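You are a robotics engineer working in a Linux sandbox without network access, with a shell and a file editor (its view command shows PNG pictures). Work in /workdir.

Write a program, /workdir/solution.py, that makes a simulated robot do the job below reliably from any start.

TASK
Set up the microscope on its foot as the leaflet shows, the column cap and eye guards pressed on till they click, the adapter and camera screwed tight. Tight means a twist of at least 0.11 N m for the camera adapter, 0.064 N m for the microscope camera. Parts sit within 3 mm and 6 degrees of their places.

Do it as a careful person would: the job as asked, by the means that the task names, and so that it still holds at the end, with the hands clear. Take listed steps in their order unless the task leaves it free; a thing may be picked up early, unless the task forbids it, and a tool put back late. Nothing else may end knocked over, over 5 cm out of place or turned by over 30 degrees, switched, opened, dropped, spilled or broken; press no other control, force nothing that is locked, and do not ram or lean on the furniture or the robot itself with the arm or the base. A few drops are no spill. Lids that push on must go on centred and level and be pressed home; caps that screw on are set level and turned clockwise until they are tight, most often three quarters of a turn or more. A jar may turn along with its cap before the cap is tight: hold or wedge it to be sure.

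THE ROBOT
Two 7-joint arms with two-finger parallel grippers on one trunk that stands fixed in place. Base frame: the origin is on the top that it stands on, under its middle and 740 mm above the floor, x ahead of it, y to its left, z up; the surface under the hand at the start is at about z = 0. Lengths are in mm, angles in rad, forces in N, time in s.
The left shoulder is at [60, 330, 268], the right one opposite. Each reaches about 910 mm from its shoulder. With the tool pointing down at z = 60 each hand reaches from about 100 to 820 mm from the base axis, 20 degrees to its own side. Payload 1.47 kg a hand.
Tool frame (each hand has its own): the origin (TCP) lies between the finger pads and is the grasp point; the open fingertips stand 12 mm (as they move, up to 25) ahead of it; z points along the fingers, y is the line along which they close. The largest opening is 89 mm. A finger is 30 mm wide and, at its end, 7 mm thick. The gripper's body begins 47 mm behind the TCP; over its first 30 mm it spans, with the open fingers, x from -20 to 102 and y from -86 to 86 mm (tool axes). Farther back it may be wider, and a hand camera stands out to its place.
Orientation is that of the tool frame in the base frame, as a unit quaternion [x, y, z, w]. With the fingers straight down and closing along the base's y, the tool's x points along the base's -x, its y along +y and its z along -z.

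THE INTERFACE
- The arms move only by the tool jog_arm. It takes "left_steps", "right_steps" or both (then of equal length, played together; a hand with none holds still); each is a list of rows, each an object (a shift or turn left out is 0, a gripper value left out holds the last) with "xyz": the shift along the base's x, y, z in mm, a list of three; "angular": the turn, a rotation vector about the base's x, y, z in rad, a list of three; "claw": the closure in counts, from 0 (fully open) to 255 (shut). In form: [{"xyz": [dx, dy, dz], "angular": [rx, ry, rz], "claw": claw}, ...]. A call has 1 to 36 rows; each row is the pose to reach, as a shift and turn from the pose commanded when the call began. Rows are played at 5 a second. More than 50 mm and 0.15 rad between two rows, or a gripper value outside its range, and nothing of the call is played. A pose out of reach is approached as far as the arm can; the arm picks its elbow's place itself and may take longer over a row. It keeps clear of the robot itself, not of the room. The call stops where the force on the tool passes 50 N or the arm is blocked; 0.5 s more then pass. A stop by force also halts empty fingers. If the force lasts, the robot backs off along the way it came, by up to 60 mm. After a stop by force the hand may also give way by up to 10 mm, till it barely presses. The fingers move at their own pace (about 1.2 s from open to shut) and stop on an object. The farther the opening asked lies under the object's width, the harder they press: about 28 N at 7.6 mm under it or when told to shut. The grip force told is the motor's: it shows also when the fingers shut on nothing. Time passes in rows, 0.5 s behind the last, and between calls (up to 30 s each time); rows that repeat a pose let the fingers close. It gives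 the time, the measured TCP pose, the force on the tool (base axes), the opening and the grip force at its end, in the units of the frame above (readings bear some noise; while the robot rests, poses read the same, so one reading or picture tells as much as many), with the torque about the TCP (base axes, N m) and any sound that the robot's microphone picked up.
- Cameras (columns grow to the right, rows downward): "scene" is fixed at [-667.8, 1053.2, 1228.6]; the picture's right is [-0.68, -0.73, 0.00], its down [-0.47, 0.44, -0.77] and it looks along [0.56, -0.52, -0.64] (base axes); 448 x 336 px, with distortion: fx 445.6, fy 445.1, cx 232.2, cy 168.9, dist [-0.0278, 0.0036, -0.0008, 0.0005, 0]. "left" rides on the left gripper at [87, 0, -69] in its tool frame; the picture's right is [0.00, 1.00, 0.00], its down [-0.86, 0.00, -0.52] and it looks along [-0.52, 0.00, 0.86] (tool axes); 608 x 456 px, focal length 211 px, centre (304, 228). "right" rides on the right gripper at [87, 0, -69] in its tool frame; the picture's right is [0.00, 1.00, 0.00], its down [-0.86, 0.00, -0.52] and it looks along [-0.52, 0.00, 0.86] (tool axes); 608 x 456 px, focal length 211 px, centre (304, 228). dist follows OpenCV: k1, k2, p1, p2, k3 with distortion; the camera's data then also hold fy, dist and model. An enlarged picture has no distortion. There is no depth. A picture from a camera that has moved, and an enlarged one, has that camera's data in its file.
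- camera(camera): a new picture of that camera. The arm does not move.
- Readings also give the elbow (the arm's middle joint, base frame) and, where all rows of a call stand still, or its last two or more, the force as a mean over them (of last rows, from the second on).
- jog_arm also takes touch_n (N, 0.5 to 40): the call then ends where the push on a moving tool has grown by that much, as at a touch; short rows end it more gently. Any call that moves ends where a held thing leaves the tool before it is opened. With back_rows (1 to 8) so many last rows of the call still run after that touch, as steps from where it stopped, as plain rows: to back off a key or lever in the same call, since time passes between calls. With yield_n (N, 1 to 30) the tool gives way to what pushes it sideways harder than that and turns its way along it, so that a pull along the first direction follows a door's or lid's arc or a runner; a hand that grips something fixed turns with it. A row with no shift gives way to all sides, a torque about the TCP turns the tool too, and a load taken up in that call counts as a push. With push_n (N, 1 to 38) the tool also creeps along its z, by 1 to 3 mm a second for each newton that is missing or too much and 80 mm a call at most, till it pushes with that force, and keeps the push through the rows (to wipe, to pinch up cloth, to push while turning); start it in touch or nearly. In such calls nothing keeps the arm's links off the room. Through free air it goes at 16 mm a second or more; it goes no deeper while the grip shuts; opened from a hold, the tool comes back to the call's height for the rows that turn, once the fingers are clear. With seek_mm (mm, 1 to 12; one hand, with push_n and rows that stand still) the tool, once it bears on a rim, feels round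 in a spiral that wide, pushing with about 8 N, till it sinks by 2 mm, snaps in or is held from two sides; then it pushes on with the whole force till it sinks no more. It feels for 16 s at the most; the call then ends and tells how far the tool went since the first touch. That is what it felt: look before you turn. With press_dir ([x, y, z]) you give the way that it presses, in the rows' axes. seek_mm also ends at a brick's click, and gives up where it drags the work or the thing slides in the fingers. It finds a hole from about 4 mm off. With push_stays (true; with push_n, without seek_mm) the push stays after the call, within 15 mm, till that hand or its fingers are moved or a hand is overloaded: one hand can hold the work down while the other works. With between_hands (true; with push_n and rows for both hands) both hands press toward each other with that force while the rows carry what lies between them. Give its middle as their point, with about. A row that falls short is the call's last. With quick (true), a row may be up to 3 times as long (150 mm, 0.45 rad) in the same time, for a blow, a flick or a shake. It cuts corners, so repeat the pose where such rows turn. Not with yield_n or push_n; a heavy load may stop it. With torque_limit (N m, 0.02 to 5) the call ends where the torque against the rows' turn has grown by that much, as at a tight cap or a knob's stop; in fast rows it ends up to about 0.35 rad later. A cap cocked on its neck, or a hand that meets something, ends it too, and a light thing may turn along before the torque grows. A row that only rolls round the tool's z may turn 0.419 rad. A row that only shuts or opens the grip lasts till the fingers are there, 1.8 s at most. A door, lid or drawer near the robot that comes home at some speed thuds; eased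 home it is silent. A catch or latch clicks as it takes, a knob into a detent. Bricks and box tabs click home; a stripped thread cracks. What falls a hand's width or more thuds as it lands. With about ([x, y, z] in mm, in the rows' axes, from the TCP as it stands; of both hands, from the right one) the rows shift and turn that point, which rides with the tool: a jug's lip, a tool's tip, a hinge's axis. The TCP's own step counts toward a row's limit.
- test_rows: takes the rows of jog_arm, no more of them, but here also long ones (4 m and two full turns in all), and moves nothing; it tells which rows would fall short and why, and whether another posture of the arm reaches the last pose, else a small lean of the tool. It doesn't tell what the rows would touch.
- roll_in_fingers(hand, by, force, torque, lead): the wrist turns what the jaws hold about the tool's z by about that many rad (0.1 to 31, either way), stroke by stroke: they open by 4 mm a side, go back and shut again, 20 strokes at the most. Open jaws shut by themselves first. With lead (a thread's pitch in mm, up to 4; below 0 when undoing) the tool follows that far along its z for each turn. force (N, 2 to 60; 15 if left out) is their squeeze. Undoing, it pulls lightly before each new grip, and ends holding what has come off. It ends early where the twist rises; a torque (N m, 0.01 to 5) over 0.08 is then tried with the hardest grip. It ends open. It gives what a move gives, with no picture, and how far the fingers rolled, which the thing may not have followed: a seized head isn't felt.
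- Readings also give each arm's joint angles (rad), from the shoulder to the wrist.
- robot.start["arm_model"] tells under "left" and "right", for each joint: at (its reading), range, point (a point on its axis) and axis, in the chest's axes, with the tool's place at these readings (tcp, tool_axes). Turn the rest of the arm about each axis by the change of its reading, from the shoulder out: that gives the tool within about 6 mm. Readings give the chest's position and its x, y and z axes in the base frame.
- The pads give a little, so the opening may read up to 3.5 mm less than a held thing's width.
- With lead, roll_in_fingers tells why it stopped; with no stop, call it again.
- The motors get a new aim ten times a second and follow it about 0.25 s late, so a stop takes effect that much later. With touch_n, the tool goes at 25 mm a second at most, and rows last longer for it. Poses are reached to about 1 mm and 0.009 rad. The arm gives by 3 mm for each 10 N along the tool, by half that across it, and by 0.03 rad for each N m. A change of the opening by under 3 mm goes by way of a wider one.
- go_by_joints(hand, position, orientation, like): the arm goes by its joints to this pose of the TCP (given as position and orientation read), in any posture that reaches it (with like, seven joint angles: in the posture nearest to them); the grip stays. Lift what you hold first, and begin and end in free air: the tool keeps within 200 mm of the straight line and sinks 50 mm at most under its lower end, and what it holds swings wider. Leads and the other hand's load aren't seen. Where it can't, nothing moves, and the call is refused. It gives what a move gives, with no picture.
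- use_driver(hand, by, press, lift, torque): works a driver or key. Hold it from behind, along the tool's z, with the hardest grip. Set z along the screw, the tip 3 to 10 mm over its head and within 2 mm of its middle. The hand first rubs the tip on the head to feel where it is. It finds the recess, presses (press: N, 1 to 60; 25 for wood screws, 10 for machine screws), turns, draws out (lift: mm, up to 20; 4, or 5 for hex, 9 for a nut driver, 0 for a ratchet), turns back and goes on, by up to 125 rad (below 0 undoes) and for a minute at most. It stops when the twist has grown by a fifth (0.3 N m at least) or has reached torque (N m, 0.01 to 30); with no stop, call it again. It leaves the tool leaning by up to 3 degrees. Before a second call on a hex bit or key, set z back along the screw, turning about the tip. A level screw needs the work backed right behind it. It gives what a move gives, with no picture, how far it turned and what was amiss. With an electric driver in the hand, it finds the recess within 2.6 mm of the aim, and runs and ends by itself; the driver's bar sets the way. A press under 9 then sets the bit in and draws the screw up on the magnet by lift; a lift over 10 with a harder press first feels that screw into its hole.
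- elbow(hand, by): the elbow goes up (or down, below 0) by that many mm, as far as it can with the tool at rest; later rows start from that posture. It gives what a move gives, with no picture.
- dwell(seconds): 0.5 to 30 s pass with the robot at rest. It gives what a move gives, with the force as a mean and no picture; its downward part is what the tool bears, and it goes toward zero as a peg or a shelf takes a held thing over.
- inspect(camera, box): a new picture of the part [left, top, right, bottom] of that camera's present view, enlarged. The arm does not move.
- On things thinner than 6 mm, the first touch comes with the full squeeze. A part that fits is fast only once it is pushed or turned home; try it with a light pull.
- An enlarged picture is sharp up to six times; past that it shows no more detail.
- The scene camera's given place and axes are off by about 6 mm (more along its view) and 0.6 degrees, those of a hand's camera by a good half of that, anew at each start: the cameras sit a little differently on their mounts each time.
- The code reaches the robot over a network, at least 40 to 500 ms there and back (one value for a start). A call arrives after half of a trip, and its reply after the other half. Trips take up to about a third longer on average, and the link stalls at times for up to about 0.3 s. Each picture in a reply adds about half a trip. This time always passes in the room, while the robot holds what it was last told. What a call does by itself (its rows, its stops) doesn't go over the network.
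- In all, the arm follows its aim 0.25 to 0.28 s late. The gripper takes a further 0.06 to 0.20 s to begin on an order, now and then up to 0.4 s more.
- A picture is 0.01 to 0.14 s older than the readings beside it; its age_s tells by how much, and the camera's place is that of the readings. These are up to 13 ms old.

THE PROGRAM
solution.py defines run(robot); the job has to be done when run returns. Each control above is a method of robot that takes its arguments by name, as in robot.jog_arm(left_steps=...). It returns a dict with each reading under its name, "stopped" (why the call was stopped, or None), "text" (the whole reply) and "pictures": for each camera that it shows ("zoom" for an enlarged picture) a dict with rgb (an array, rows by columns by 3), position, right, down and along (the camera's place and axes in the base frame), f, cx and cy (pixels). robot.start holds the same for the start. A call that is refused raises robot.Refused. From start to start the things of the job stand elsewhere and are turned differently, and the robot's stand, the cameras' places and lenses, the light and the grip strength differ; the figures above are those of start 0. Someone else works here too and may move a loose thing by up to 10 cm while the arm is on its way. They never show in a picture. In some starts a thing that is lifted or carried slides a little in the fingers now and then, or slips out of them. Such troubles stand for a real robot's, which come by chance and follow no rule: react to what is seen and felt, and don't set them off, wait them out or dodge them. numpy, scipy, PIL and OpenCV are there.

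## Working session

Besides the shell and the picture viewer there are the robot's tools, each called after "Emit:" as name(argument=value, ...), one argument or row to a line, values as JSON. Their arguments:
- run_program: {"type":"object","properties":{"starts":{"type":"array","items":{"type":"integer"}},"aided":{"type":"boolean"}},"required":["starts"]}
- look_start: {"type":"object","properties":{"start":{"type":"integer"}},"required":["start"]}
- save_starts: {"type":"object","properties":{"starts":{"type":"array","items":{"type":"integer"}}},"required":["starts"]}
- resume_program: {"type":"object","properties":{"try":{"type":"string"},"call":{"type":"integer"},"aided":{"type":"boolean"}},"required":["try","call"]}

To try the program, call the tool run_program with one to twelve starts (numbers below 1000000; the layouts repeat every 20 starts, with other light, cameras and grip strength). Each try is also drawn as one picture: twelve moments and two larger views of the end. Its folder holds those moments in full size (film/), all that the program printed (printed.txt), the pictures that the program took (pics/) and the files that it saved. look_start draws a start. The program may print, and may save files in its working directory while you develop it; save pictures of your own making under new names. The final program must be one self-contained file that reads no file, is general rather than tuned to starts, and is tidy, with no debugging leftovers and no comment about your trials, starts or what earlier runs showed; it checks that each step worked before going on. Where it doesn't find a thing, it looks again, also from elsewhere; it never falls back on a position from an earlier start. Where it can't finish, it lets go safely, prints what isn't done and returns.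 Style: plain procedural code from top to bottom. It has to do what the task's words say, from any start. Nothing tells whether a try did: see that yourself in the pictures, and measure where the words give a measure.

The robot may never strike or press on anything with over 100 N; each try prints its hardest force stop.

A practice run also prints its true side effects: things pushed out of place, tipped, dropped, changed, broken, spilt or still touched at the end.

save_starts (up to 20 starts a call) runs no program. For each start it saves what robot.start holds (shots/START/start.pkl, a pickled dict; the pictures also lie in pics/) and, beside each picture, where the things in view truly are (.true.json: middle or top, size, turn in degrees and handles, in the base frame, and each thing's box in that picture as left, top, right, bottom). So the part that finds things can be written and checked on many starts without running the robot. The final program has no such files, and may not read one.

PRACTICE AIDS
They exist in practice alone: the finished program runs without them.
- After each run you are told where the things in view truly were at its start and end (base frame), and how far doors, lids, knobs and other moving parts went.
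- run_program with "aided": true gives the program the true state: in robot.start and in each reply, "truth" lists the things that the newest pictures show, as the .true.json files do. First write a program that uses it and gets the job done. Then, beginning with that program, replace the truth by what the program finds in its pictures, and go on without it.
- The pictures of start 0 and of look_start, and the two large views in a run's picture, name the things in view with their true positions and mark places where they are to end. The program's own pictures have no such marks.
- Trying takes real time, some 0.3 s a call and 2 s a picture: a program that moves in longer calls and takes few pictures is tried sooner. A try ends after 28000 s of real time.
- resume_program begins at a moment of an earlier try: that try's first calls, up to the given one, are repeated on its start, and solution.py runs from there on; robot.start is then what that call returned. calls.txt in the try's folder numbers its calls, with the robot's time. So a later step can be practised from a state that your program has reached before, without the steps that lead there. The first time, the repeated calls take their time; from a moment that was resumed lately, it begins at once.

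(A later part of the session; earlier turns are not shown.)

```bash
cd /workdir && cat src/60_plan.py src/50_room.py
```

```text
# ------------------------------------------------------------------ choosing grips and ways

# Where a part can be gripped: the yaw of the line of closing, the width there, the point between
# the pads, and the lowest level on the part that the fingers may reach down to.
GRIPS = {'clamp': [(90, 54, (0, 0, 8), 4.5), (0, 80, (0, 0, 8), 4.5)],
         'board': [(90, 30, (0, 0, 1.5), -0.7), (0, 52, (0, 0, 1.5), -0.7)],
         'lamp': [(90, 31.4, (2, 0, 17), 9), (0, 25.4, (0, 0, 15), 9)],
         'column': [(90, 26, (0, 0, 166), 145), (0, 36, (0, 0, 166), 145)],
         'sleeve': [(0, 46.8, (0, 0, 30), 25), (90, 36.8, (0, 0, 30), 25)],
         'bracket': [(90, 40.4, (0, 0, 56), 46.5), (0, 50.8, (0, 0, 56), 40)],
         'cap': [(0, 30, (0, 0, 8), 3)],
         'zoom': [(0, 54, (0, 0, 72), 58), (90, 56, (0, 0, 74), 62)],
         'head': [(0, 54, (0, 19, 34), 20)],
         'eyepiece': [(0, 30, (0, 0, 33), 23)],
         'guard': [(0, 35, (0, 0, 8), 3)],
         'adapter': [(0, 32, (0, 0, 21), 12)],
         'camera': [(0, 46, (0, 0, 27), 16)]}
HOVER = 12          # how far before its seat's mouth a held part is looked at
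PAD = np.array([[x, 0, -z] for x in range(-12, 13, 4) for z in range(1, 22, 3)])    # on a pad, from the fingertip
failures = []       # tool poses with which something went wrong, each with its hand or, in a part's frame, that kind


def fits_round(kind, gap, tool, way=0 * UP):
    """True if the open gripper clears the part that it is to hold, also as it draws back by way."""
    gripper, shifts = gripper_shape(round(gap)), np.arange(0, norm(way) + 1, 10)[:, None, None] * unit(way)
    return (distance_to(SHAPES[kind], carry(tool, skin(gripper[4::3])) + shifts).min() > 1.5
            and distance_to(gripper, carry(inv(tool), skin(SHAPES[kind]) - shifts)).min() > 1.5)


def upright(thing):
    return thing['pose'][2, 2] > 0.8


@functools.cache
def core(kind):
    """A slim block from one end of a part to the other, if both ends lie on its axis."""
    length = corners(kind)[:, 2].max()
    on_axis = distance_to(SHAPES[kind], np.outer([0, length], UP)).max() < 3
    return [block('black', 10, length, 0.1, -5, 5, at=frame(z=length / 2, roll=90))] if on_axis else []


def pinches(kind, pose, tilts):
    """The ways to pinch a part's blocks or its ends from above, however it lies, with the tool in the part's frame."""
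    floor, grips = carry(pose, corners(kind))[:, 2].min(), []
    for solid in SHAPES[kind] + core(kind):
        w, d, r, z0, z1 = solid['size']
        place, round_one = pose @ inv(solid['into']), r >= w / 2
        place = place @ frame(yaw=round_one * np.degrees(np.arctan2(place[2, 1], place[2, 0])))
        for k, facing in enumerate(turned(place, 8 if round_one else 4)):
            closing, width = facing[:3, 1], (d, w)[k % 2]
            if abs(closing[2]) > 0.4 or not 12 < width < 82 or z1 - z0 < 1.5:
                continue
            across = unit(np.cross(UP, closing))
            facing[:3, :3] = np.column_stack([across, closing, np.cross(across, closing)])
            levels = np.linspace(z0 + 3, z1 - 3, 3) if z1 - z0 > 10 else [(z0 + z1) / 2]
            for level, tilt, aside, bite in itertools.product(levels, tilts, (0, 11, -11), (3, 12)):
                centred = shifted(facing, level * place[:3, 2]) @ frame(pitch=tilt) @ frame(aside)
                tips = carry(centred, [[16 * i, (width / 2 + 15) * j, 0] for i in BOTH for j in BOTH])
                bite = min(bite, (tips[:, 2].min() - floor - 0.3) / -centred[2, 2])
                tool = inv(pose) @ centred @ frame(z=bite - finger_tip(width))
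                pad = carry(tool, PAD + [0, width / 2, finger_tip(width)])
                flat = np.abs(carry(solid['into'], pad)[:, 2] - (z0 + z1) / 2) < (z1 - z0) / 2 - solid['bevel']
                pad = pad[flat & (distance_to([solid], pad) < 1.2)]
                if len(pad) > 1 and all(fits_round(kind, width + spare, tool, 40 * pose[2, :3]) for spare in (6, 14)):
                    cost = norm(pad.mean(0) - mass_centre(kind) - tool[:3, 1] * width / 2) / 30 + 3 / np.sqrt(len(pad))
                    cost += sum(tried == kind and sum(apart(tool, other)) < 20 for tried, other in failures)
                    grips.append({'tool': tool, 'width': width, 'cost': cost + abs(tilt) / 40 + 6 / width})
    return sorted(grips, key=lambda grip: grip['cost'])


def grips_of(thing, step=None):
    """The ways to hold a part for a step, or else to move it on the table, with the tool in the part's frame."""
    kind, grips = thing['kind'], []
    if not upright(thing):
        return [] if step else pinches(kind, thing['pose'], (0, 25, -25))
    steepest = (0 if 'click' in step or 'torque' in step else 30) if step else 60
    for rank, (yaw, width, point, lowest) in enumerate(GRIPS[kind]):
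        floor = lowest if step or lowest > 30 else min(lowest, 1.5)
        for flip, tilt in itertools.product((90, 270)[:1 + SYMMETRY[kind] % 2], range(-steepest, steepest + 1, 15)):
            centred, options = frame(*point, yaw + flip, 180 + tilt), []
            for aside in (0, 4, -4, 8, -8):
                edges = carry(centred, [[aside + 16 * i, 0, 0] for i in BOTH])
                deepest = min((edges[:, 2].min() - floor) / -centred[2, 2], 20)
                options += [(abs(aside) / 2 - bite, aside, bite) for bite in np.arange(deepest, 0, -3)]
            for _, aside, bite in sorted(options):
                tool = centred @ frame(aside, 0, bite - finger_tip(width))
                if fits_round(kind, width + 6, tool):
                    grips.append({'tool': tool, 'width': width, 'cost': rank * 0.2 + abs(tilt) / (12 if step else 25)})
                    break
    return sorted(grips, key=lambda grip: grip['cost'])


def best_stance(hand, tools, gap, back, obstacles, limit=np.inf):
    """Of a stack of poses that a hand comes in to from back (a shift): the least cost, and which pose has it."""
    if limit <= 0:
        return limit, None
    shape, heights, best = gripper_shape(round(gap)), skyline(obstacles), (limit, None)
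    costs = np.maximum(strain(hand, tools), strain(hand, shifted(tools, back)))
    for failed_hand, failed in failures:
        near = (norm((tools - failed)[:, :3, 3]) < 35) * (failed_hand == hand)
        costs += near * (0.7 + 2.5 * (norm((tools - failed)[:, :3, 0]) < 0.5))
    for k in np.argsort(costs):
        if costs[k] >= best[0]:
            break
        points, forearm = carry(tools[k], skin(shape)), posture(hand, tools[k])[1]
        cost = costs[k] + clutter_cost(np.array([points, points + back / 2])) + clutter_cost(forearm)
        cost += max(0, (heights[cell_of(forearm)] - forearm[:, 2]).max() + 10) / 5
        if cost < best[0] and points[:, 2].min() > 0:
            least = clearance(shape, tools[k], back, obstacles)
            swept = np.vstack([points, points + back, points + 2 * back, forearm])
            from_robot = min(distance_to(robot_beside(hand), swept).min() - 20, distance_to(POST, swept).min() + 3)
            cost += 3 * max(0, 1 - least / 8) ** 2 + 4 * max(0, 1 - from_robot / 15) ** 2
            if cost < best[0] and least > 0.2:
                best = cost, k
    return best


def way_out(thing):
    """The shift from a grip to where the fingers stand clear of the part."""
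    return thing.get('way', UP * (45 if centre_of(thing)[2] > 80 else 75))


def plan_taking(thing, grip, hand, limit, obstacles):
    """The easiest way for a hand to take a part with a grip; where room is short, the fingers open less."""
    starts, best = turned(thing['pose'], SYMMETRY[thing['kind']] if upright(thing) else 1), {'cost': limit}
    for spare, extra in ((14, 0), (7, 1.5)):
        gap = min(89, grip['width'] + spare)
        base = grip['cost'] + extra + norm(centre_of(thing) - shoulder(hand)) / 5000 + 0.15 * parked(hand)
        cost, k = best_stance(hand, starts @ grip['tool'], gap, way_out(thing), obstacles, best['cost'] - base)
        if k is not None:
            best = dict(grip, cost=base + cost, thing=thing, hand=hand, start=starts[k], gap=gap)
    return best


def plan_carry(thing, grips, ends, way_in, limit):
    """The easiest hand and grip to take a part and bring it to one of a stack of poses, from way_in away."""
    others, best = all_but(thing), {'cost': limit}
    for grip, hand in itertools.product(grips, HANDS):
        plan = plan_taking(thing, grip, hand, best['cost'], others)
        if 'hand' in plan:
            cost, k = best_stance(hand, ends @ grip['tool'], plan['gap'], way_in, others, best['cost'] - plan['cost'])
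            if k is not None:
                best = dict(plan, cost=plan['cost'] + cost, end=ends[k], way_in=way_in)
    return best


def seat_of(step):
    return built[step['on']]['pose'] @ step['seat']


def plan_fitting(thing, step, limit):
    """The easiest way to bring a part straight to its seat."""
    short, kind = step.get('short', 0), thing['kind']
    goal = seat_of(step) @ frame(z=short)
    way_in = goal[:3, 2] * (step['depth'] + HOVER - short)
    plan = plan_carry(thing, grips_of(thing, step), turned(goal, SYMMETRY[kind]), way_in, limit)
    if 'hand' in plan:
        turn = inv(goal) @ plan['end']
        plan.update(start=plan['start'] @ inv(turn), tool=turn @ plan['tool'], end=goal)
    return plan


def free_spots(thing):
    """A few places on the table with room round them, where both hands reach well."""
    x0, x1, y0, y1 = room['table']
    taken = (skyline(things) > 0) | (room['clutter'] > 0) | ((GRID < [x0, y0]) | (GRID > [x1, y1])).any(-1)
    space = 10 * cv2.distanceTransform(np.uint8(~taken), cv2.DIST_L2, 5) - radius(thing['kind'])
    costs = np.maximum(0, 90 - space) / 25 + np.maximum(0, 170 - norm(GRID - centre_of(built[0])[:2])) / 50
    costs += sum(np.maximum(0, np.abs(norm(GRID - shoulder(hand)[:2]) - 460) - 170) / 100 for hand in HANDS)
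    costs += norm(GRID - centre_of(thing)[:2]) / 2000 + np.where(space < 15, np.inf, 0)
    spots = []
    while len(spots) < 4 and costs.min() < np.inf:
        spots.append(GRID.reshape(-1, 2)[costs.argmin()])
        costs[norm(GRID - spots[-1]) < 130] = np.inf
    return spots


def resting_at(thing, place):
    """Poses in which a part rests with its middle over a place on the table, the same way up as now."""
    kind = thing['kind']
    ways = np.vstack([turned(rest, SYMMETRY[kind]) for rest in rests(kind)[:1 if upright(thing) else None]])
    rest = ways[np.argmax(ways[:, 2, :3] @ thing['pose'][2, :3])]
    return turned(frame(*place), 24) @ shifted(rest, -carry(rest, middle(kind)) * [1, 1, 0])


def plan_relay(thing, step, limit):
    """The easiest way to move a part to a free spot, from where it can be fitted if a step is given."""
    grips, best = grips_of(thing), {'cost': limit}
    for place in free_spots(thing):
        plan = plan_carry(thing, grips, resting_at(thing, place), 40 * UP, best['cost'] - 1.5)
        if 'hand' in plan:
            start, thing['pose'], way = thing['pose'], plan['end'], thing.pop('way', None)
            later = 0 if not step else plan_fitting(thing, step, best['cost'])['cost'] if upright(thing) else 6
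            thing.update({'pose': start} if way is None else {'pose': start, 'way': way})
            if 1.5 + plan['cost'] + later < best['cost']:
                best = dict(plan, cost=1.5 + plan['cost'] + later, relay=True)
    return best


def offering(hand, tool):
    """Poses from hanging down, off to the hand's own side, to just before a slanting pose; the last joint rests."""
    near = tool @ frame(z=-50)
    aside = shifted(near, [0, SIDE[hand] * 130, 0])
    tilt = turn_of(turning(UP, -tool[2, :3]))
    poses = np.array([aside @ nudge(np.append([0, 0, 0], tilt * share)) for share in np.linspace(1, 0, 34)])
    rolls = np.nan_to_num(posture(hand, poses)[0][:, 6])
    yaws = SIDE[hand] * np.degrees(rolls - rolls[-1])
    return [T @ frame(yaw=yaw) for T, yaw in zip(poses, yaws)] + line(aside, near)


def meeting(plan, second, limit):
    """Where, and turned how, a part can best be offered to the other hand's grip: the cost and the part's pose."""
    giver, kind, best = plan['hand'], plan['thing']['kind'], (limit, None)
    between = turning((second['tool'] - plan['tool'])[:3, 2], [0, SIDE[giver], 0])
    for height, x, spin in itertools.product((250, 330, 410), (430, 350, 510), range(0, 360, 30)):
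        pose = frame(x, 0, height, pitch=spin) @ between @ frame(*-middle(kind))
        cost = height / 300 + abs(x - 430) / 200
        for hand, grip in ((giver, plan), (other_hand(giver), second)):
            tool = pose @ grip['tool']
            cost += 99 if tool[2, 2] > 0.1 else abs(tool[0, 2])
            if cost < best[0]:
                cost += best_stance(hand, shifted(tool, -60 * UP)[None], 89, SIDE[hand] * np.array([0, 180, 0]),
                                    all_but(plan['thing']), best[0] - cost)[0]
                cost += strain(hand, np.array(offering(hand, tool))).max() + 1e-6
        best = min(best, (cost, pose), key=lambda option: option[0])
    return best


def keep_apart(grip, others):
    """Those other grips on a part that a second hand can come to, open and shut in without meeting the first."""
    def room_for(one, two, back, spare):
        points = skin(gripper_shape(round(two['width'] + spare)), 3) - back * UP
        return distance_to(gripper_shape(round(one['width'])), carry(inv(one['tool']) @ two['tool'], points)).min()

    tips = [carry(inv(grip['tool']) @ other['tool'], gripper_shape(round(other['width']))[k]['points'][::5])
            for other in others for k in (4, 7)]
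    free = distance_to(gripper_shape(round(grip['width'])), np.array(tips)).reshape(len(others), -1).min(1) > 2
    for other in itertools.compress(others, free):
        if all(room_for(*pair, back, spare) > least for back, spare, least in ((0, 0, 2), (0, 14, 2), (25, 14, 4))
               for pair in ((grip, other), (other, grip))):
            yield other


def plan_righting(thing, limit):
    """The easiest way to take a part that has fallen over and pass it to the other hand, which can stand it up."""
    kind, best = thing['kind'], {'cost': limit}
    seconds = pinches(kind, frame(yaw=-(SYMMETRY[kind] > 4) * np.degrees(np.arctan2(*thing['pose'][2, 1::-1]))), [0])
    for grip in grips_of(thing):
        if grip['cost'] + seconds[0]['cost'] + 1 > best['cost']:
            break
        if abs(grip['tool'][2, 1]) > 0.9:       # a finger would cover the part's top
            continue
        left_over = best['cost'] - seconds[0]['cost'] - 1
        plans = [plan_taking(thing, grip, hand, left_over, all_but(thing)) for hand in HANDS]
        plans = [plan for plan in plans if 'hand' in plan]
        for second in itertools.islice(keep_apart(grip, seconds), 3 * bool(plans)):
            for plan in plans:
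                cost, pose = meeting(plan, second, best['cost'] - plan['cost'] - second['cost'])
                if pose is not None:
                    best = dict(plan, cost=plan['cost'] + second['cost'] + cost - 0.2, end=pose, second=second)
    return best


def plan_clearing(thing, limit):
    """The easiest way to move aside a loose part that keeps the hand from this one."""
    best, grips = {'cost': limit}, grips_of(thing)
    for other in loose():
        if other is not thing and norm(centre_of(other) - centre_of(thing)) < 200:
            taking = best['cost']
            for grip, hand in itertools.product(grips, HANDS):
                taking = plan_taking(thing, grip, hand, taking, all_but(thing, other))['cost']
            plan = plan_relay(other, None, best['cost'] - 2 * taking - 4)
            if 'hand' in plan:
                best = dict(plan, cost=plan['cost'] + 2 * taking + 4)
    return best


def plan_step(step):
    """The easiest next carry toward a step: to the seat, to the other hand, to a free spot, or of a part in the way."""
    best = {'cost': 18}
    for thing in loose(step['kind']):
        plan = plan_fitting(thing, step, best['cost']) if upright(thing) else plan_righting(thing, best['cost'])
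        best = min(best, plan, key=lambda plan: plan['cost'])
    for thing in loose(step['kind']):
        if best['cost'] > (2 if upright(thing) else 9):
            best = min(best, plan_relay(thing, step, best['cost']), key=lambda plan: plan['cost'])
        if best['cost'] > (7 if upright(thing) else 12):
            best = min(best, plan_clearing(thing, best['cost']), key=lambda plan: plan['cost'])
    return best


def outward(T):
    """The level direction away from the nearer pedestal."""
    return unit(min((T[:3, 3] - shoulder(hand) for hand in HANDS), key=norm) * [1, 1, 0])


def raised(hand, T, height):
    """A pose lifted to a height, kept clear of the robot itself and drawn in as far as the arm needs."""
    T = shifted(T, [0, 0, max(0, height - T[2, 3])])
    for _ in range(8):
        if distance_to(robot_beside(hand), carry(T, skin(gripper_shape(60)))).min() < 45:
            T = shifted(T, 20 * outward(T))
        elif not posture(hand, T)[0][3] > 0.75:
            T = shifted(T, 20 * unit((shoulder(hand) - T[:3, 3]) * [1, 1, 0]))
    return T


def plumb(hand, T, height):
    """The highest pose straight over this one, below a height, for which the hand need not move aside."""
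    poses = (raised(hand, T, level) for level in np.arange(height - 20, T[2, 3], -20))
    return next((pose for pose in poses if norm((pose - T)[:2, 3]) < 1), T)


def sweep(hand, poses, points):
    """Where points that ride with the tool, and the forearm, are at each pose."""
    return np.hstack([[carry(T, points) for T in poses], posture(hand, np.array(poses))[1]])


def kept_low(hand, poses, points, heights):
    """A level way, lowered before and behind what it has to clear, so that a part that slips doesn't fall far."""
    heights, free = cv2.dilate(np.maximum(heights, room['clutter']), np.ones((5, 5))), []
    for drop in range(20, 400, 20):
        lowered = shifted(np.array(poses), -drop * UP)
        swept = sweep(hand, lowered, points)
        free.append(((swept[..., 2] - heights[cell_of(swept)]).min(1) > 30) & (strain(hand, lowered) < 1.5))
    drops = 20 * minimum_filter1d(np.logical_and.accumulate(free).sum(0), 3)
    drops = np.maximum(np.minimum.accumulate(drops), np.minimum.accumulate(drops[::-1])[::-1])
    poses = [shifted(T, -drop * UP) for T, drop in zip(poses, drops)]
    return poses[:1] + [T for A, B in itertools.pairwise(poses) for T in line(A, B, 45, 8)]


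def route(hand, goal, load=None):
    """Poses that take a hand up, over all in the way and down to the goal; load is the part that it holds."""
    start = measured(hand)
    points = skin(gripper_shape(round(readings[hand + '_finger_gap'])))
    if load:
        points = np.vstack([points, carry(load['held'], skin(SHAPES[load['kind']]))])
    heights = skyline(all_but(load))
    lowest = max(start[2, 3], goal[2, 3])
    best = np.inf, None
    levels = np.arange(lowest, max(lowest + 1, 480), 35)
    for height, (pull_a, pull_b) in itertools.product(levels, ((0, 0), (1, 0), (0, 1))):
        cost = (height - lowest) / 300 + 0.3 * (pull_a + pull_b)
        if cost >= best[0]:
            continue
        up, over = raised(hand, start, height), raised(hand, goal, height)
        a, b = (shifted(T, [-pull * max(0, T[0, 3] - 350) / 2, 0, 0]) for T, pull in ((up, pull_a), (over, pull_b)))
        across = line(up, a) + arc(hand, a, b) + line(b, over)
        swept = sweep(hand, [up] + across, points)
        overlap = heights[cell_of(swept)] + 20 - swept[..., 2]
        cost += max(0, overlap.max()) / 4 + max(0, swept[..., 0].max() - room['table'][1]) / 4
        cost += 2 * clutter_cost(swept - [0, 0, 20]) + 0.5 * np.mean([clutter_cost(one - [0, 0, 20]) for one in swept])
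        if cost < best[0]:
            best = cost, [up] + across
    across = kept_low(hand, best[1], points, heights) if load else best[1]
    rise, fall = plumb(hand, start, across[0][2, 3]), plumb(hand, goal, across[-1][2, 3])
    return line(start, rise) + line(rise, across[0]) + across[1:] + line(across[-1], fall) + line(fall, goal)


# ------------------------------------------------------------------ what is where

COUNTS = {'lamp': 2, 'eyepiece': 2, 'guard': 2}
STAND = 12          # the height of the block on which the board comes
GRID = np.stack(np.meshgrid(np.arange(-250, 900, 10.), np.arange(-1000, 1000, 10.), indexing='ij'), -1)
things = []         # each part found, with its kind and pose; a fitted one also has the part that it is on
built = []          # the foot and the parts fitted so far, in their order
room = {}           # the table's extent, the heights of whatever else stands on it, and hints of missing parts


def find_table(views):
    """Measures how far the bare table reaches; the wall rises at its far edge."""
    xs, ys = np.arange(-200, 900, 5), np.arange(-1000, 1000, 5)
    bare = coverage(views, ['table'], np.stack(np.meshgrid(xs, ys, [0]), -1)[:, :, 0]) > 0.6
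    bare = cv2.morphologyEx(np.uint8(bare), cv2.MORPH_OPEN, np.ones((5, 5)))
    xs, ys = xs[bare.sum(0) > 25], ys[bare.sum(1) > 15]
    room['table'] = np.array([xs.min(), xs.max(), ys.min(), ys.max()])


def centre_of(thing):
    return carry(thing['pose'], middle(thing['kind']))


def skin(shape, every=7):
    """Sparse points along the edges of a shape."""
    return np.concatenate([solid['points'][::every] for solid in shape])


def overlaps(thing, other):
    shape = SHAPES[thing['kind']]
    points = carry(thing['pose'], np.vstack([skin(shape)] + [solid['hull'].mean(0) for solid in shape]))
    return distance_to(SHAPES[other['kind']], carry(inv(other['pose']), points)).min() < -4


def loose(kind=None):
    return [thing for thing in things if 'on' not in thing and kind in (None, thing['kind'])]


def all_but(*some):
    return [thing for thing in things if all(thing is not one for one in some)]


def neighbours(thing):
    """The kinds and poses of the other parts that may hide some of this one."""
    return [(other['kind'], other['pose']) for other in things
            if 1 < norm(centre_of(other) - centre_of(thing)) < 260 and not other['kind'] == thing['kind'] == 'foot']


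def forget(thing):
    things[:] = all_but(thing)


def wanted(kind):
    """True if a part of this kind is still to be found."""
    return sum(thing['kind'] == kind for thing in things) < COUNTS.get(kind, 1)


def besides(view, some):
    """A copy of a view in which these things are blanked out, as they may hide others."""
    shown = np.ones_like(view['colours']['open'])
    for thing in some:
        for solid in SHAPES[thing['kind']]:
            pixels, depth = project(view, carry(thing['pose'], solid['hull']))
            if depth.min() > 20:
                cv2.fillConvexPoly(shown, cv2.convexHull(np.int32(pixels)), 0)
    return dict(view, sought=None, colours={name: plane * shown for name, plane in view['colours'].items()})


def take_stock(views, yaws):
    """Adds the missing parts that the views show clearly; where two claim one spot, the better fit wins.

    The other claims are kept as hints for a search.
    """
    claims = []
    for kind in filter(wanted, SHAPES):
        for score, pose in spot(views, kind, frame(z=STAND * (kind == 'board')), room['table'], things):
            if score > 0.55:
                thing = {'kind': kind, 'pose': pose}
                fits = [fit_resting(views, kind, pose @ frame(yaw=yaw), 4, neighbours(thing)) for yaw in yaws]
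                thing['pose'], support = max(fits, key=lambda fit: fit[1])
                claims.append((score + support, support, thing))
    room['hints'] = []
    for _, support, thing in sorted(claims, key=lambda claim: -claim[0]):
        if wanted(thing['kind']) and not any(overlaps(thing, other) for other in things):
            (things if support > 0.58 else room['hints']).append(thing)


def map_clutter(views):
    """Heights of all that is not a known part: space where no view sees the table behind it."""
    levels = np.arange(10, 300, 14.)
    free, foreign = np.zeros((2, len(levels), *GRID.shape[:2]), np.uint8)
    for view in views:
        table, eye, ahead = colours(view, 'table'), camera_pose(view)[:3, 3], rays(view, 4)
        x, y, _ = np.moveaxis(eye + (ahead - eye) * eye[2] / np.maximum(eye[2] - ahead[..., 2:], 1e-3), 2, 0)
        over_table = cv2.resize(np.float32((x > room['table'][0]) & (y > room['table'][2])), table.shape[::-1])
        strange = (1 - table) * colours(besides(view, things), 'open') * over_table
        table, strange = cv2.erode(table, np.ones((3, 3))), cv2.erode(strange, np.ones((5, 5)))
        for k, level in enumerate(levels):
            pixels, _ = project(view, np.insert(GRID, 2, level, -1))
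            free[k] += sample(table, pixels) > 0.5
            foreign[k] += sample(strange, pixels) > 0.7
    solid = np.logical_and.accumulate(free == 0) & (foreign >= 2)
    room['clutter'] = (solid * (levels + 7)[:, None, None]).max(0)


def cell_of(points):
    cells = np.clip(np.round((points[..., :2] - GRID[0, 0]) / 10), 0, np.array(GRID.shape[:2]) - 1).astype(int)
    return cells[..., 0], cells[..., 1]


def skyline(obstacles):
    """Heights of the given things and the robot's fixed parts, widened by a margin."""
    heights = np.zeros(GRID.shape[:2], np.float32)
    hulls = [carry(thing['pose'], solid['hull']) for thing in obstacles for solid in SHAPES[thing['kind']]]
    for hull in sorted(hulls + [solid['hull'] for solid in pedestals() + POST], key=lambda hull: hull[:, 2].max()):
        cv2.fillConvexPoly(heights, cv2.convexHull(np.int32(np.column_stack(cell_of(hull)[::-1]))), hull[:, 2].max())
    return cv2.dilate(heights, np.ones((3, 3)))


@functools.cache
def robot_beside(hand):
    """What a hand has to stay 20 mm from on the robot; the parked left arm's shoulder juts out toward the work."""
    other_arm = disc('white', 170 if hand == 'left' else 280, 205, 545, at=frame(*shoulder(other_hand(hand))[:2]))
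    return pedestals() + [other_arm] + [disc('white', 116, 0, 105, at=frame(*shoulder(one)[:2])) for one in HANDS]


def clearance(shape, pose, way, obstacles):
    """The least distance from a shape to the given things and the wall, while it shifts by way."""
    shifts = np.linspace(0, 1, 4)[:, None, None] * way
    points = (carry(pose, skin(shape)) + shifts).reshape(-1, 3)
    least = room['table'][1] - points[:, 0].max()
    for thing in obstacles:
        near = points[norm(points - centre_of(thing)) < radius(thing['kind']) + 25]
        if len(near):
            other = SHAPES[thing['kind']]
            least = min(least, distance_to(other, carry(inv(thing['pose']), near)).min(),
                        distance_to(shape, carry(inv(pose), carry(thing['pose'], skin(other)) - shifts)).min())
    return least


def clutter_cost(points):
    """Grows with how deep points lie in the clutter."""
    depth = room['clutter'][cell_of(points)] - points[..., 2]
    return float(np.sqrt(np.clip(depth, 0, 60).mean(-1)).max())
```

```bash
cd /workdir && cat src/70_look.py src/25_arms.py
```

```text
# ------------------------------------------------------------------ getting about and looking

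def tidy_elbow(robot, hand):
    """Raises an elbow that has swung out to the side."""
    if abs(readings[hand + '_joint angles'][2]) > 0.7:
        readings.update(robot.elbow(hand=hand, by=150))
        note('elbow', hand, np.array(readings[hand + '_joint angles']), np.array(readings[hand + '_elbow']))


def untangle(robot, hand):
    """Lifts a hand that is stuck, if need be away from the nearer pedestal. High enough, it goes on by its joints."""
    for aside in (0, 30, 60):
        start = shifted(measured(hand), aside * (outward(measured(hand)) + UP / 2))
        if play(robot, hand, line(measured(hand), start) + line(start, raised(hand, start, 420))):
            break
    goal = shifted(parking(hand), 80 * UP)
    readings.update(robot.elbow(hand=hand, by=150))
    if measured(hand)[2, 3] > 360:
        with contextlib.suppress(robot.Refused):
            readings.update(robot.go_by_joints(hand=hand, position=goal[:3, 3].tolist(),
                                               orientation=Rotation.from_matrix(goal[:3, :3]).as_quat().tolist(),
                                               like=posture(hand, goal)[0].tolist()))
    note('untangled', hand, measured(hand), np.array(readings[hand + '_joint angles']))


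def park(robot, hand):
    if not parked(hand):
        tidy_elbow(robot, hand)
        if not play(robot, hand, route(hand, parking(hand)), 89):
            untangle(robot, hand)


def reachable(robot, hand, tool, way, gap):
    """True if an empty hand, gap open, can come in to a pose from way off; where not, later plans shun that pose."""
    park(robot, other_hand(hand))
    for afresh in (False, True):
        if afresh:
            park(robot, hand)
            grip_to(robot, hand, gap)
        tidy_elbow(robot, hand)
        poses = route(hand, shifted(tool, way))
        poses = poses[::-1][::len(poses) // 30 + 1][::-1] + line(shifted(tool, way), tool, max(norm(way) / 6, 1))
        reply = robot.test_rows(**rows_for(hand, poses[-36:]))
        if hand + ' hand would fall short' not in reply:
            return True
        note('UNREACHABLE', hand, tool, reply['text'][-260:])
    failures.append((hand, tool))
    return False


def travel(robot, hand, goal, gap=None, load=None):
    """Takes a hand to a goal, the other hand being parked first. True if it got there, with its load."""
    park(robot, other_hand(hand))
    for attempt in range(2):
        tidy_elbow(robot, hand)
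        arrived = play(robot, hand, route(hand, goal, load), gap)
        if not arrived and not readings['stopped'] and apart(measured(hand), goal)[0] < 20:
            arrived = play(robot, hand, line(measured(hand), goal, 10), gap)
        note('travel', hand, goal, arrived, readings['stopped'], measured(hand)[:3, 3] - goal[:3, 3], np.array(readings[hand + '_joint angles']))
        if arrived or attempt or 'force' in (readings['stopped'] or '') or load and not holding(hand, load):
            return arrived
        untangle(robot, hand)


def look(robot, hand, points=None):
    """A view from a hand's camera, enlarged to the given points."""
    size = np.array([304., 228.])
    view = {'hand': hand, 'tool': measured(hand), 'f': robot.start['pictures'][hand]['f'], 'centre': size - 0.5}
    centre, half = size, size
    if points is not None:
        pixels = np.clip(project(view, points)[0], 0, 2 * size)
        half = size * np.clip((np.ptp(pixels, axis=0) / 2 + 14) / size, 1 / 6, 1).max()
        centre = np.clip((pixels.min(0) + pixels.max(0)) / 2, half, 2 * size - half)
    picture = robot.inspect(camera=hand, box=np.append(centre - half, centre + half).tolist())['pictures']['zoom']
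    return view_of(hand, picture, readings[hand + '_position'], readings[hand + '_finger_gap'])


def bounds(kind, pose, margin=0):
    """Points that enclose a part."""
    return carry(pose, corners(kind) + margin * np.sign(corners(kind) - middle(kind)))


def survey(robot):
    """Pictures of the whole table from both hands."""
    views = []
    for hand in HANDS:
        high = shifted(measured(hand), [0, 0, max(0, 320 - measured(hand)[2, 3])])
        play(robot, hand, line(measured(hand), high) + arc(hand, high, parking(hand)), 89)
        views.append(look(robot, hand))
    for hand in HANDS:
        side = SIDE[hand]
        for x, y, yaw in ((300, 243, -90), (490, 137, 90), (490, 487, 90)):
            goal = hanging(x, side * y, 320, side * yaw)
            play(robot, hand, arc(hand, measured(hand), goal) + [goal])
            views.append(look(robot, hand))
        if hand == HANDS[0]:
            play(robot, hand, arc(hand, measured(hand), parking(hand)))
    return views


def look_at(robot, hands, point, earlier):
    """Takes one of these hands to where its camera sees a point, from another side than the earlier poses.

    Gives that hand, or None.
    """
    for _ in range(4):
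        best = 9, None, None
        for hand, rise, away, yaw in itertools.product(hands, (0, 85, 175), (0, 80, 160, 240), range(0, 360, 30)):
            tool = hanging(point[0], point[1], max(215, point[2] + 110) + rise, yaw) @ frame(away - 20)
            cost = away / 200 + rise / 150 + 0.4 * parked(hand) + 2 * sum(1 + tool[:3, 0] @ T[:3, 0] for T in earlier)
            extra, found = best_stance(hand, tool[None], 89, 0 * UP, things, min(4, best[0] - cost))
            if found is not None:
                best = cost + extra, hand, tool
        _, hand, tool = best
        if hand is None:
            break
        if reachable(robot, hand, tool, 0 * UP, 89):
            earlier.append(tool)
            return hand if travel(robot, hand, tool, 89) and play(robot, hand, [tool]) else None
    return None


def calibrate(robot, foot, far_views):
    """Finds how the cameras sit on their mounts, from far views and new close ones of the foot. True if that is it."""
    views = []
    for hand in HANDS[::-1]:
        earlier = []
        for _ in range(3):
            if look_at(robot, [hand], centre_of(foot), earlier):
                views.append(look(robot, hand, bounds('foot', foot['pose'], 5)))
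    if not views:
        return False
    fits = [[hunt_edges(view, 'foot', pose, pose, [6, 6, 5, 0.2, 0.2, 1.5]) for view in views]
            for pose in turned(foot['pose'], 2)]
    poses, supports = zip(*max(fits, key=lambda fits: sum(support for _, support in fits)))
    weights = np.repeat(supports, 3) ** 4
    # Where a view shows the foot follows from the foot's true place and from the shift of that view's camera.
    effects = np.block([[np.eye(3, 2)] + [-camera_pose(view)[:3, :3] * (view['hand'] == hand) for hand in HANDS]
                        for view in views])
    shifts = np.linalg.lstsq(effects * weights[:, None], np.ravel([pose[:3, 3] for pose in poses]) * weights)[0]
    mounts.update(left=MOUNT @ frame(*shifts[2:5]), right=MOUNT @ frame(*shifts[5:]))
    pose = frame(*shifts[:2], 0, np.degrees(turn_of(poses[np.argmax(supports)])[2]))
    foot['pose'], support = fit_resting(views + far_views, 'foot', pose, 3, with_mounts=True)
    note('calibrated', foot['pose'], support, supports, [inv(MOUNT) @ mounts[hand] for hand in HANDS])
    return support > SEEN


def hunt_loose(view, thing, spread=(4, 4, 0.04, 0.02, 0.02, 6)):
    """Fits a loose part that has slid or turned on what it rests on."""
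    return hunt_edges(view, thing['kind'], thing['pose'], frame(*centre_of(thing)), spread, neighbours(thing))


def identify(robot, hand, thing):
    """The kind, pose and support of a loose part in an enlarged view; it may turn out to be its look-alike."""
    view = look(robot, hand, bounds(thing['kind'], thing['pose'], 3))
    fits = [(kind, *hunt_loose(view, dict(thing, kind=kind)))
            for kind in (ALIKE if thing['kind'] in ALIKE else [thing['kind']])]
    note('identify', thing['kind'], fits)
    return max(fits, key=lambda fit: fit[2] + 0.05 * (fit[0] == thing['kind']))


def tell_apart(robot, some):
    """Checks from close by which kind each look-alike among these parts is."""
    for thing in some:
        hand = thing['kind'] in ALIKE and look_at(robot, HANDS, centre_of(thing), [])
        if hand:
            kind, pose, support = identify(robot, hand, thing)
            if support > SEEN:
                thing.update(kind=kind, pose=pose)


def get_to_know(robot):
    """Finds the table, the foot, the loose parts and what else is in the way. True if the foot was found."""
    views = survey(robot)
    for hand in HANDS:
        learn_table_tint(hand, [view for view in views if view['hand'] == hand])
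    find_table(views)
    for _, pose in spot(views, 'foot', np.eye(4), room['table'])[:3]:
        mounts.update(left=MOUNT, right=MOUNT)
        foot = {'kind': 'foot', 'pose': fit_resting(views, 'foot', pose, 7)[0], 'on': None}
        things[:] = [foot]
        map_clutter(views)
        if calibrate(robot, foot, views):
            built.append(foot)
            for yaws in ([0], [0, -20, 20, -40, 40]):
                count = len(things)
                take_stock([besides(view, things) for view in views], yaws)
                tell_apart(robot, things[count:])
            map_clutter(views)
            note(room['table'], [(thing['kind'], thing['pose']) for thing in things], [kind for kind in GRIPS if wanted(kind)])
            return True
    return False


def claims_in(view, kind, place):
    """Where the colours round a place suggest a part, in any rest, on the table or on the foot; the likeliest first."""
    region, claims = np.repeat(place[:2], 2) + [-190, 190, -190, 190], []
    known = [thing for thing in loose() if colour_fit([view], thing['kind'], thing['pose']) > 0.55]
    known += built if kind != 'foot' else []
    levels = {'foot': [0], 'board': [0, STAND, 18, 31]}.get(kind, [0, 18.5])
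    for level, rest in itertools.product(levels, rests(kind)[:1 if kind == 'foot' else None]):
        if level < 15 or norm(place[:2] - centre_of(built[0])[:2]) < 250:
            for score, pose in spot([view], kind, shifted(rest, level * UP), region, known)[:4]:
                thing = {'kind': kind, 'pose': pose, 'merit': score}
                beneath = np.append(centre_of(thing)[:2], level - 2)
                borne = level < 15 or any(distance_to(SHAPES[part['kind']], carry(inv(part['pose']), beneath)) < 3
                                          for part in built)
                if score > 0.5 and borne and not any(overlaps(thing, other) for other in known):
                    claims.append(thing)
    return sorted(claims, key=lambda claim: -claim['merit'])


def confirm(views, guesses):
    """Of guesses at how a part rests, the pose that all the views bear out best, after its merit.

    While none fits well, they are tried farther off, at other yaws and leaning.
    """
    swung = [dict(guess, pose=frame(*centre_of(guess), yaw) @ frame(*-centre_of(guess)) @ guess['pose'])
             for guess in guesses[:2] for yaw in (0, -25, 25, -50, 50)]
    best = 0, 0, None
    for some, spread, handicap in ((guesses, [4, 4, 0.04, 0.02, 0.02, 6], 0), (swung, [16, 16, 0.04, 0.02, 0.02, 7], 0),
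                                   (guesses, [3, 3, 3, 9, 9, 5], 0.08)):
        for guess, view in itertools.product(some if best[1] < 0.72 else [], views):
            kind, axes, others = guess['kind'], frame(*centre_of(guess)), neighbours(guess)
            pose = fit_edges(views, kind, hunt_loose(view, guess, spread)[0], axes, spread, 2, others)[0]
            supports = [fit_edges([one], kind, pose, axes, np.repeat([0.3, 0.1], 3), 1.2, others)[1] for one in views]
            support = min(supports) - handicap
            merit = support + colour_fit(views, kind, pose)
            note('  confirm', pose, support, merit)
            if support > 0.45 and merit > max(best[0], 1.15) and bounds(kind, pose)[:, 2].min() > -2.5:
                best = merit, support, pose
    return best[::2]


def recognise(robot, hand, kind, place):
    """Looks round a place for a part from where a hand is. Gives the merit and pose of the best find."""
    claims, finds = claims_in(look(robot, hand), kind, place), []
    while claims and len(finds) < 3 and not any(merit > 1.5 for merit, *_ in finds):
        near = [claim for claim in claims if norm(centre_of(claim) - centre_of(claims[0])) < 1.3 * radius(kind)]
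        claims = [claim for claim in claims if all(claim is not other for other in near)]
        view = look(robot, hand, bounds(kind, near[0]['pose'], 12))
        for claim in near[:7]:
            claim['pose'], support = hunt_loose(view, claim)
            claim['merit'] += support
        near = sorted(near[:7], key=lambda claim: -claim['merit'])
        note('recognise', kind, [(claim['pose'], claim['merit']) for claim in near])
        finds.append((near[0]['merit'], view, near[:4]))
    best = 0, None
    for merit, view, guesses in sorted(finds, key=lambda find: -find[0])[:2]:
        hand = merit > 1 and best[0] < SURE and look_at(robot, HANDS, centre_of(guesses[0]), [view['tool']])
        if hand:
            second = look(robot, hand, bounds(kind, guesses[0]['pose'], 12))
            best = max(best, confirm([view, second], guesses), key=lambda find: find[0])
    return best


def shift_fitted(thing, change):
    """Moves a fitted part, and all that is built on it."""
    thing['pose'] = change @ thing['pose']
    for other in things:
        if other.get('on') is thing:
            shift_fitted(other, change)


def search(robot, kind, place=None, hand=None):
    """Looks for a part: at a place, first from where a hand is, then where there are hints and all over the table.

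    A doubtful find is taken only if no better one turns up. True if the part was found.
    """
    x0, x1, y0, y1 = np.clip(room['table'], [0, 0, -800, -800], 800)
    grid = itertools.product(np.linspace(x0 + 100, x1 - 140, 3), np.linspace(y0 + 100, y1 - 100, 6))
    first = [] if place is None else [place[:2]] * 3
    points = first + [centre_of(hint)[:2] for hint in room['hints'] if hint['kind'] == kind][:3]
    points += sorted(map(np.array, grid), key=lambda point: norm(point - (first or [centre_of(built[0])[:2]])[0]))
    earlier, merit, pose = [], 0, None
    for k, point in enumerate(points):
        if k or not hand:
            hand = look_at(robot, HANDS, np.append(point, 0), earlier if k < len(first) else [])
        if hand:
            merit, pose = max((merit, pose), recognise(robot, hand, kind, point), key=lambda find: find[0])
        if merit > SURE:
            break
    if merit and kind == 'foot':
        shift_fitted(built[0], pose @ inv(built[0]['pose']))
    elif merit:
        found = {'kind': kind, 'pose': pose}
        things[:] = [thing for thing in things if 'on' in thing or not overlaps(found, thing)] + [found]
        room['clutter'][norm(GRID - centre_of(found)[:2]) < radius(kind) + 25] = 0
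    return merit > 0


def measure_fitted(view, thing):
    """Brings a fitted part's pose up to date, after that of the part that bears it. True if it was seen."""
    for part in filter(None, (thing['on'], thing)):
        axes = part['pose'] @ frame(*middle(part['kind']))
        pose, support = hunt_edges(view, part['kind'], part['pose'], axes, [1.6, 1.6, 0.8, 0.6, 0.6, 1.5],
                                   neighbours(part))
        note('  measured', part['kind'], inv(axes) @ pose @ frame(*middle(part['kind'])), support)
        if support > SEEN:
            shift_fitted(part, pose @ inv(part['pose']))
    return support > SEEN


def measure_held(view, thing):
    """Measures how a part lies between the fingers, where it may have slid down. True if it was seen."""
    best = SEEN, None
    for sag, handicap in ((0, 0), (16, 0.08)):
        if best[0] < 0.7:
            start, axes = (shifted(view['tool'] @ T, -sag * UP) for T in (thing['held'], frame(z=12)))
            pose, support = hunt_edges(view, thing['kind'], start, axes, [4, 0.4, 6, 0.3, 8, 0.5])
            note('  held', thing['kind'], inv(view['tool']) @ pose @ inv(thing['held']), support)
            if support - handicap > best[0]:
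                best = support - handicap, pose
    if best[1] is not None:
        thing.update(pose=best[1], held=inv(view['tool']) @ best[1])
    return best[1] is not None


def measure_seated(view, thing, step):
    """Looks for a part in its seat or on the way into it. True if it was seen."""
    seat, fits = seat_of(step), []
    for lift, spread in [(0, np.ones(6))] + [(z, [1.5, 1.5, 3, 2, 2, 2]) for z in np.arange(2, step['depth'] + 4, 7)]:
        pose = seat @ frame(z=lift)
        axes = pose @ frame(*middle(thing['kind']))
        fits.append(hunt_edges(view, thing['kind'], pose, axes, spread, neighbours(thing)))
        if fits[-1][1] > 0.72:
            break
    pose, support = max(fits, key=lambda fit: fit[1])
    note('  seated', thing['kind'], inv(seat) @ pose, support)
    if support > SEEN:
        thing.update(pose=pose, way=seat[:3, 2] * max(step['depth'] + HOVER - (inv(seat) @ pose)[2, 3], 50))
    return support > SEEN


# ------------------------------------------------------------------ arms

HANDS = ('left', 'right')
SIDE = {'left': 1, 'right': -1}
POST = [disc('black', 100, 0, 110, at=frame(-10)), block('black', 110, 56, 5, 85, 105, at=frame(22)),
        rod('black', 60, (0, 0, 100), (-165, 0, 730))]      # it stands between the arms
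readings = {}       # the newest value of each reading


def measured(hand):
    T = np.eye(4)
    T[:3, :3] = Rotation.from_quat(readings[hand + '_orientation']).as_matrix()
    T[:3, 3] = readings[hand + '_position']
    return T


def holding(hand, thing):
    """True while the fingers are shut on a part, even if it has slid to where it is thinner."""
    return 'held' in thing and readings[hand + '_finger_gap'] > 3 and readings[hand + '_grasp_force'] > 5


def roll_left(hand):
    """How far the tool can still turn about its z, in rad, one way and the other."""
    return readings[hand + " joints allow a turn about the tool's z of"]


def other_hand(hand):
    return HANDS[1 - HANDS.index(hand)]


def shoulder(hand):
    return np.add(readings['arm_model'][hand]['point'][0], readings['chest position'])


def finger_tip(gap):
    """How far the fingertips stand ahead of the TCP."""
    return np.sqrt(54.7 ** 2 - (gap / 2 - 9.4) ** 2) - 30


@functools.cache
def pedestals():
    return [disc('white', d, 0, height, at=frame(*shoulder(hand)[:2]))
            for hand in HANDS for d, height in ((126, 10), (95, 330))]


@functools.cache
def gripper_shape(gap):
    """The gripper's body and camera, then each finger's pad, back and link, in the tool frame."""
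    tip = finger_tip(gap)
    shape = [block('black', 48, 106, 8, -80, -42), block('black', 70, 106, 20, -260, -80),
             block('black', 26, 34, 1, -125, -80, at=frame(-47)), block('black', 38, 34, 1, -125, -62, at=frame(91))]
    for side in BOTH:
        shape += [block('black', 31, 9, 1, tip - 42, tip, at=frame(y=side * (gap / 2 + 4.5))),
                  block('black', 22, 15, 1, tip - 50, tip - 10, at=frame(y=side * (gap / 2 + 9))),
                  block('black', 24, 26, 1, 0, 52, at=frame(0, side * (gap / 2 + 4), tip - 44, roll=-side * 141))]
    return shape


def hanging(x, y, z, yaw):
    """The tool pointing down, with its camera looking toward yaw."""
    return frame(x, y, z, yaw, 180)


def parking(hand):
    return hanging(240, SIDE[hand] * 620, 340, -SIDE[hand] * 90)


def parked(hand):
    return apart(measured(hand), parking(hand))[0] < 20


def posture(hand, T):
    """The joint angles, with the elbow up, for a pose or a stack of poses, and points under the forearm.

    The angles are not a number where a pose is out of reach.
    """
    x, z = T[..., :3, 0], T[..., :3, 2]
    flange = T[..., :3, 3] - 247 * z - shoulder(hand)
    upper, lower = 293 + 52.5j, 342.5 - 77.5j       # the two links in the arm's plane: length, and offset across it
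    forearm = unit(flange * [1, 1, 0])
    for _ in range(6):
        offset = unit(forearm - z * (forearm * z).sum(-1)[..., None])
        wrist = flange - 76 * offset
        radial = unit(wrist * [1, 1, 0])
        target = wrist[..., 2] + 1j * norm(wrist[..., :2])
        cosine = (abs(target) ** 2 - abs(upper) ** 2 - abs(lower) ** 2) / (2 * abs(upper * lower))
        elbow = np.arccos(np.clip(cosine, -1, 1)) + np.angle(upper / lower)
        lean = np.angle(target / (upper + lower * np.exp(1j * elbow)))
        forearm = radial * np.sin(lean + elbow)[..., None] + UP * np.cos(lean + elbow)[..., None]
    hinge, level = np.cross(offset, z), np.cross(UP, radial)

    def angle(a, b, axis):
        return SIDE[hand] * np.arctan2((np.cross(a, b) * axis).sum(-1), (a * b).sum(-1))

    joints = [angle([1, 0, 0], radial, -UP), lean, 0 * lean, elbow, angle(level, hinge, -forearm),
              np.arccos((forearm * z).sum(-1)), angle(offset, x, -z)]
    underside = [shoulder(hand) + wrist - back * forearm + aside * level - [0, 0, 55 - abs(aside) / 2]
                 for back in range(-30, 240, 30) for aside in (-50, -25, 0, 25, 50)]
    return np.where(abs(cosine)[..., None] < 1, np.stack(joints, -1), np.nan), np.stack(underside, -2)


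def strain(hand, T):
    """How awkward a pose is for an arm: near 0 when easy, infinite when out of reach."""
    joints = posture(hand, T)[0]
    slack = np.minimum(joints - [-2.2, -1.9, -3, 0.55, -2.7, 0.1, -2.9], [2.2, 1.95, 3, 3.26, 2.7, 3, 2.9] - joints)
    return np.where((slack > 0).all(-1), (np.maximum(0, 1 - slack / 0.6) ** 2).sum(-1), np.inf)


def line(A, B, pace=40., turn=7.):
    """Poses from A (left out) to B, one a row, at most so many mm and degrees apart."""
    distance, angle = apart(A, B)
    count = int(max(distance / pace, angle / turn)) + 1
    return [A @ nudge(step_to(A, B) * (k + 1) / count) for k in range(count)]


def arc(hand, A, B):
    """Poses from A to B round the shoulder, turning the way that the last joint allows."""
    centre = shoulder(hand)
    (ax, ay, az), (bx, by, bz) = A[:3, 3] - centre, B[:3, 3] - centre
    start, swing = np.arctan2(ay, ax), np.arctan2(by, bx) - np.arctan2(ay, ax)
    roll = np.nan_to_num(posture(hand, B)[0][6] - readings[hand + '_joint angles'][6])
    yaw = np.degrees(swing + SIDE[hand] * roll)
    rest = turn_of(inv(A) @ frame(yaw=-yaw) @ B)
    ra, rb = np.hypot(ax, ay), np.hypot(bx, by)
    length = norm([swing * max(ra, rb), rb - ra, bz - az])
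    count = int(max(length / 40, (abs(yaw) + np.degrees(norm(rest))) / 7)) + 1
    poses = []
    for s in np.linspace(0, 1, count + 1)[1:]:
        T = frame(yaw=yaw * s) @ A @ nudge(np.append([0, 0, 0], rest * s))
        reach, bearing = ra + (rb - ra) * s, start + swing * s
        T[:3, 3] = centre + [reach * np.cos(bearing), reach * np.sin(bearing), az + (bz - az) * s]
        poses.append(T)
    return poses


def rows_for(hand, poses, gap=None):
    """Poses as rows; a turn of more than half a circle stays one."""
    start, turn, rows = measured(hand), np.zeros(3), []
    claw = {} if gap is None else {'claw': int(np.clip(round(255 * (1 - gap / 89)), 0, 255))}
    for T in poses:
        short = turn_of(T @ inv(start))
        turn = min(short, short - 2 * np.pi * unit(short), key=lambda option: norm(option - turn))
        rows.append({'xyz': (T - start)[:3, 3].tolist(), 'angular': turn.tolist(), **claw})
    return {hand + '_steps': rows}


def play(robot, hand, poses, gap=None, **options):
    """Plays poses as rows, with the fingers gap apart. True if the hand got to the last one without a stop."""
    while poses:
        poses = line(measured(hand), poses[0], 48, 8.4)[:-1] + poses
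        chunk, poses = poses[:20], poses[20:]
        readings.update(robot.jog_arm(**rows_for(hand, chunk, gap), **options))
        distance, angle = apart(chunk[-1], measured(hand))
        if readings['stopped'] or distance > 8 or angle > 3:
            return False
    return True


def grip_to(robot, hand, gap):
    play(robot, hand, [measured(hand)], gap)


def settle(robot, hand, goal, within=0.8):
    """Corrects a hand's pose till it reads within so many mm of a nearby goal."""
    for _ in range(3):
        distance, angle = apart(measured(hand), goal)
        if distance < within and angle < within:
            break
        play(robot, hand, line(measured(hand), goal))
```

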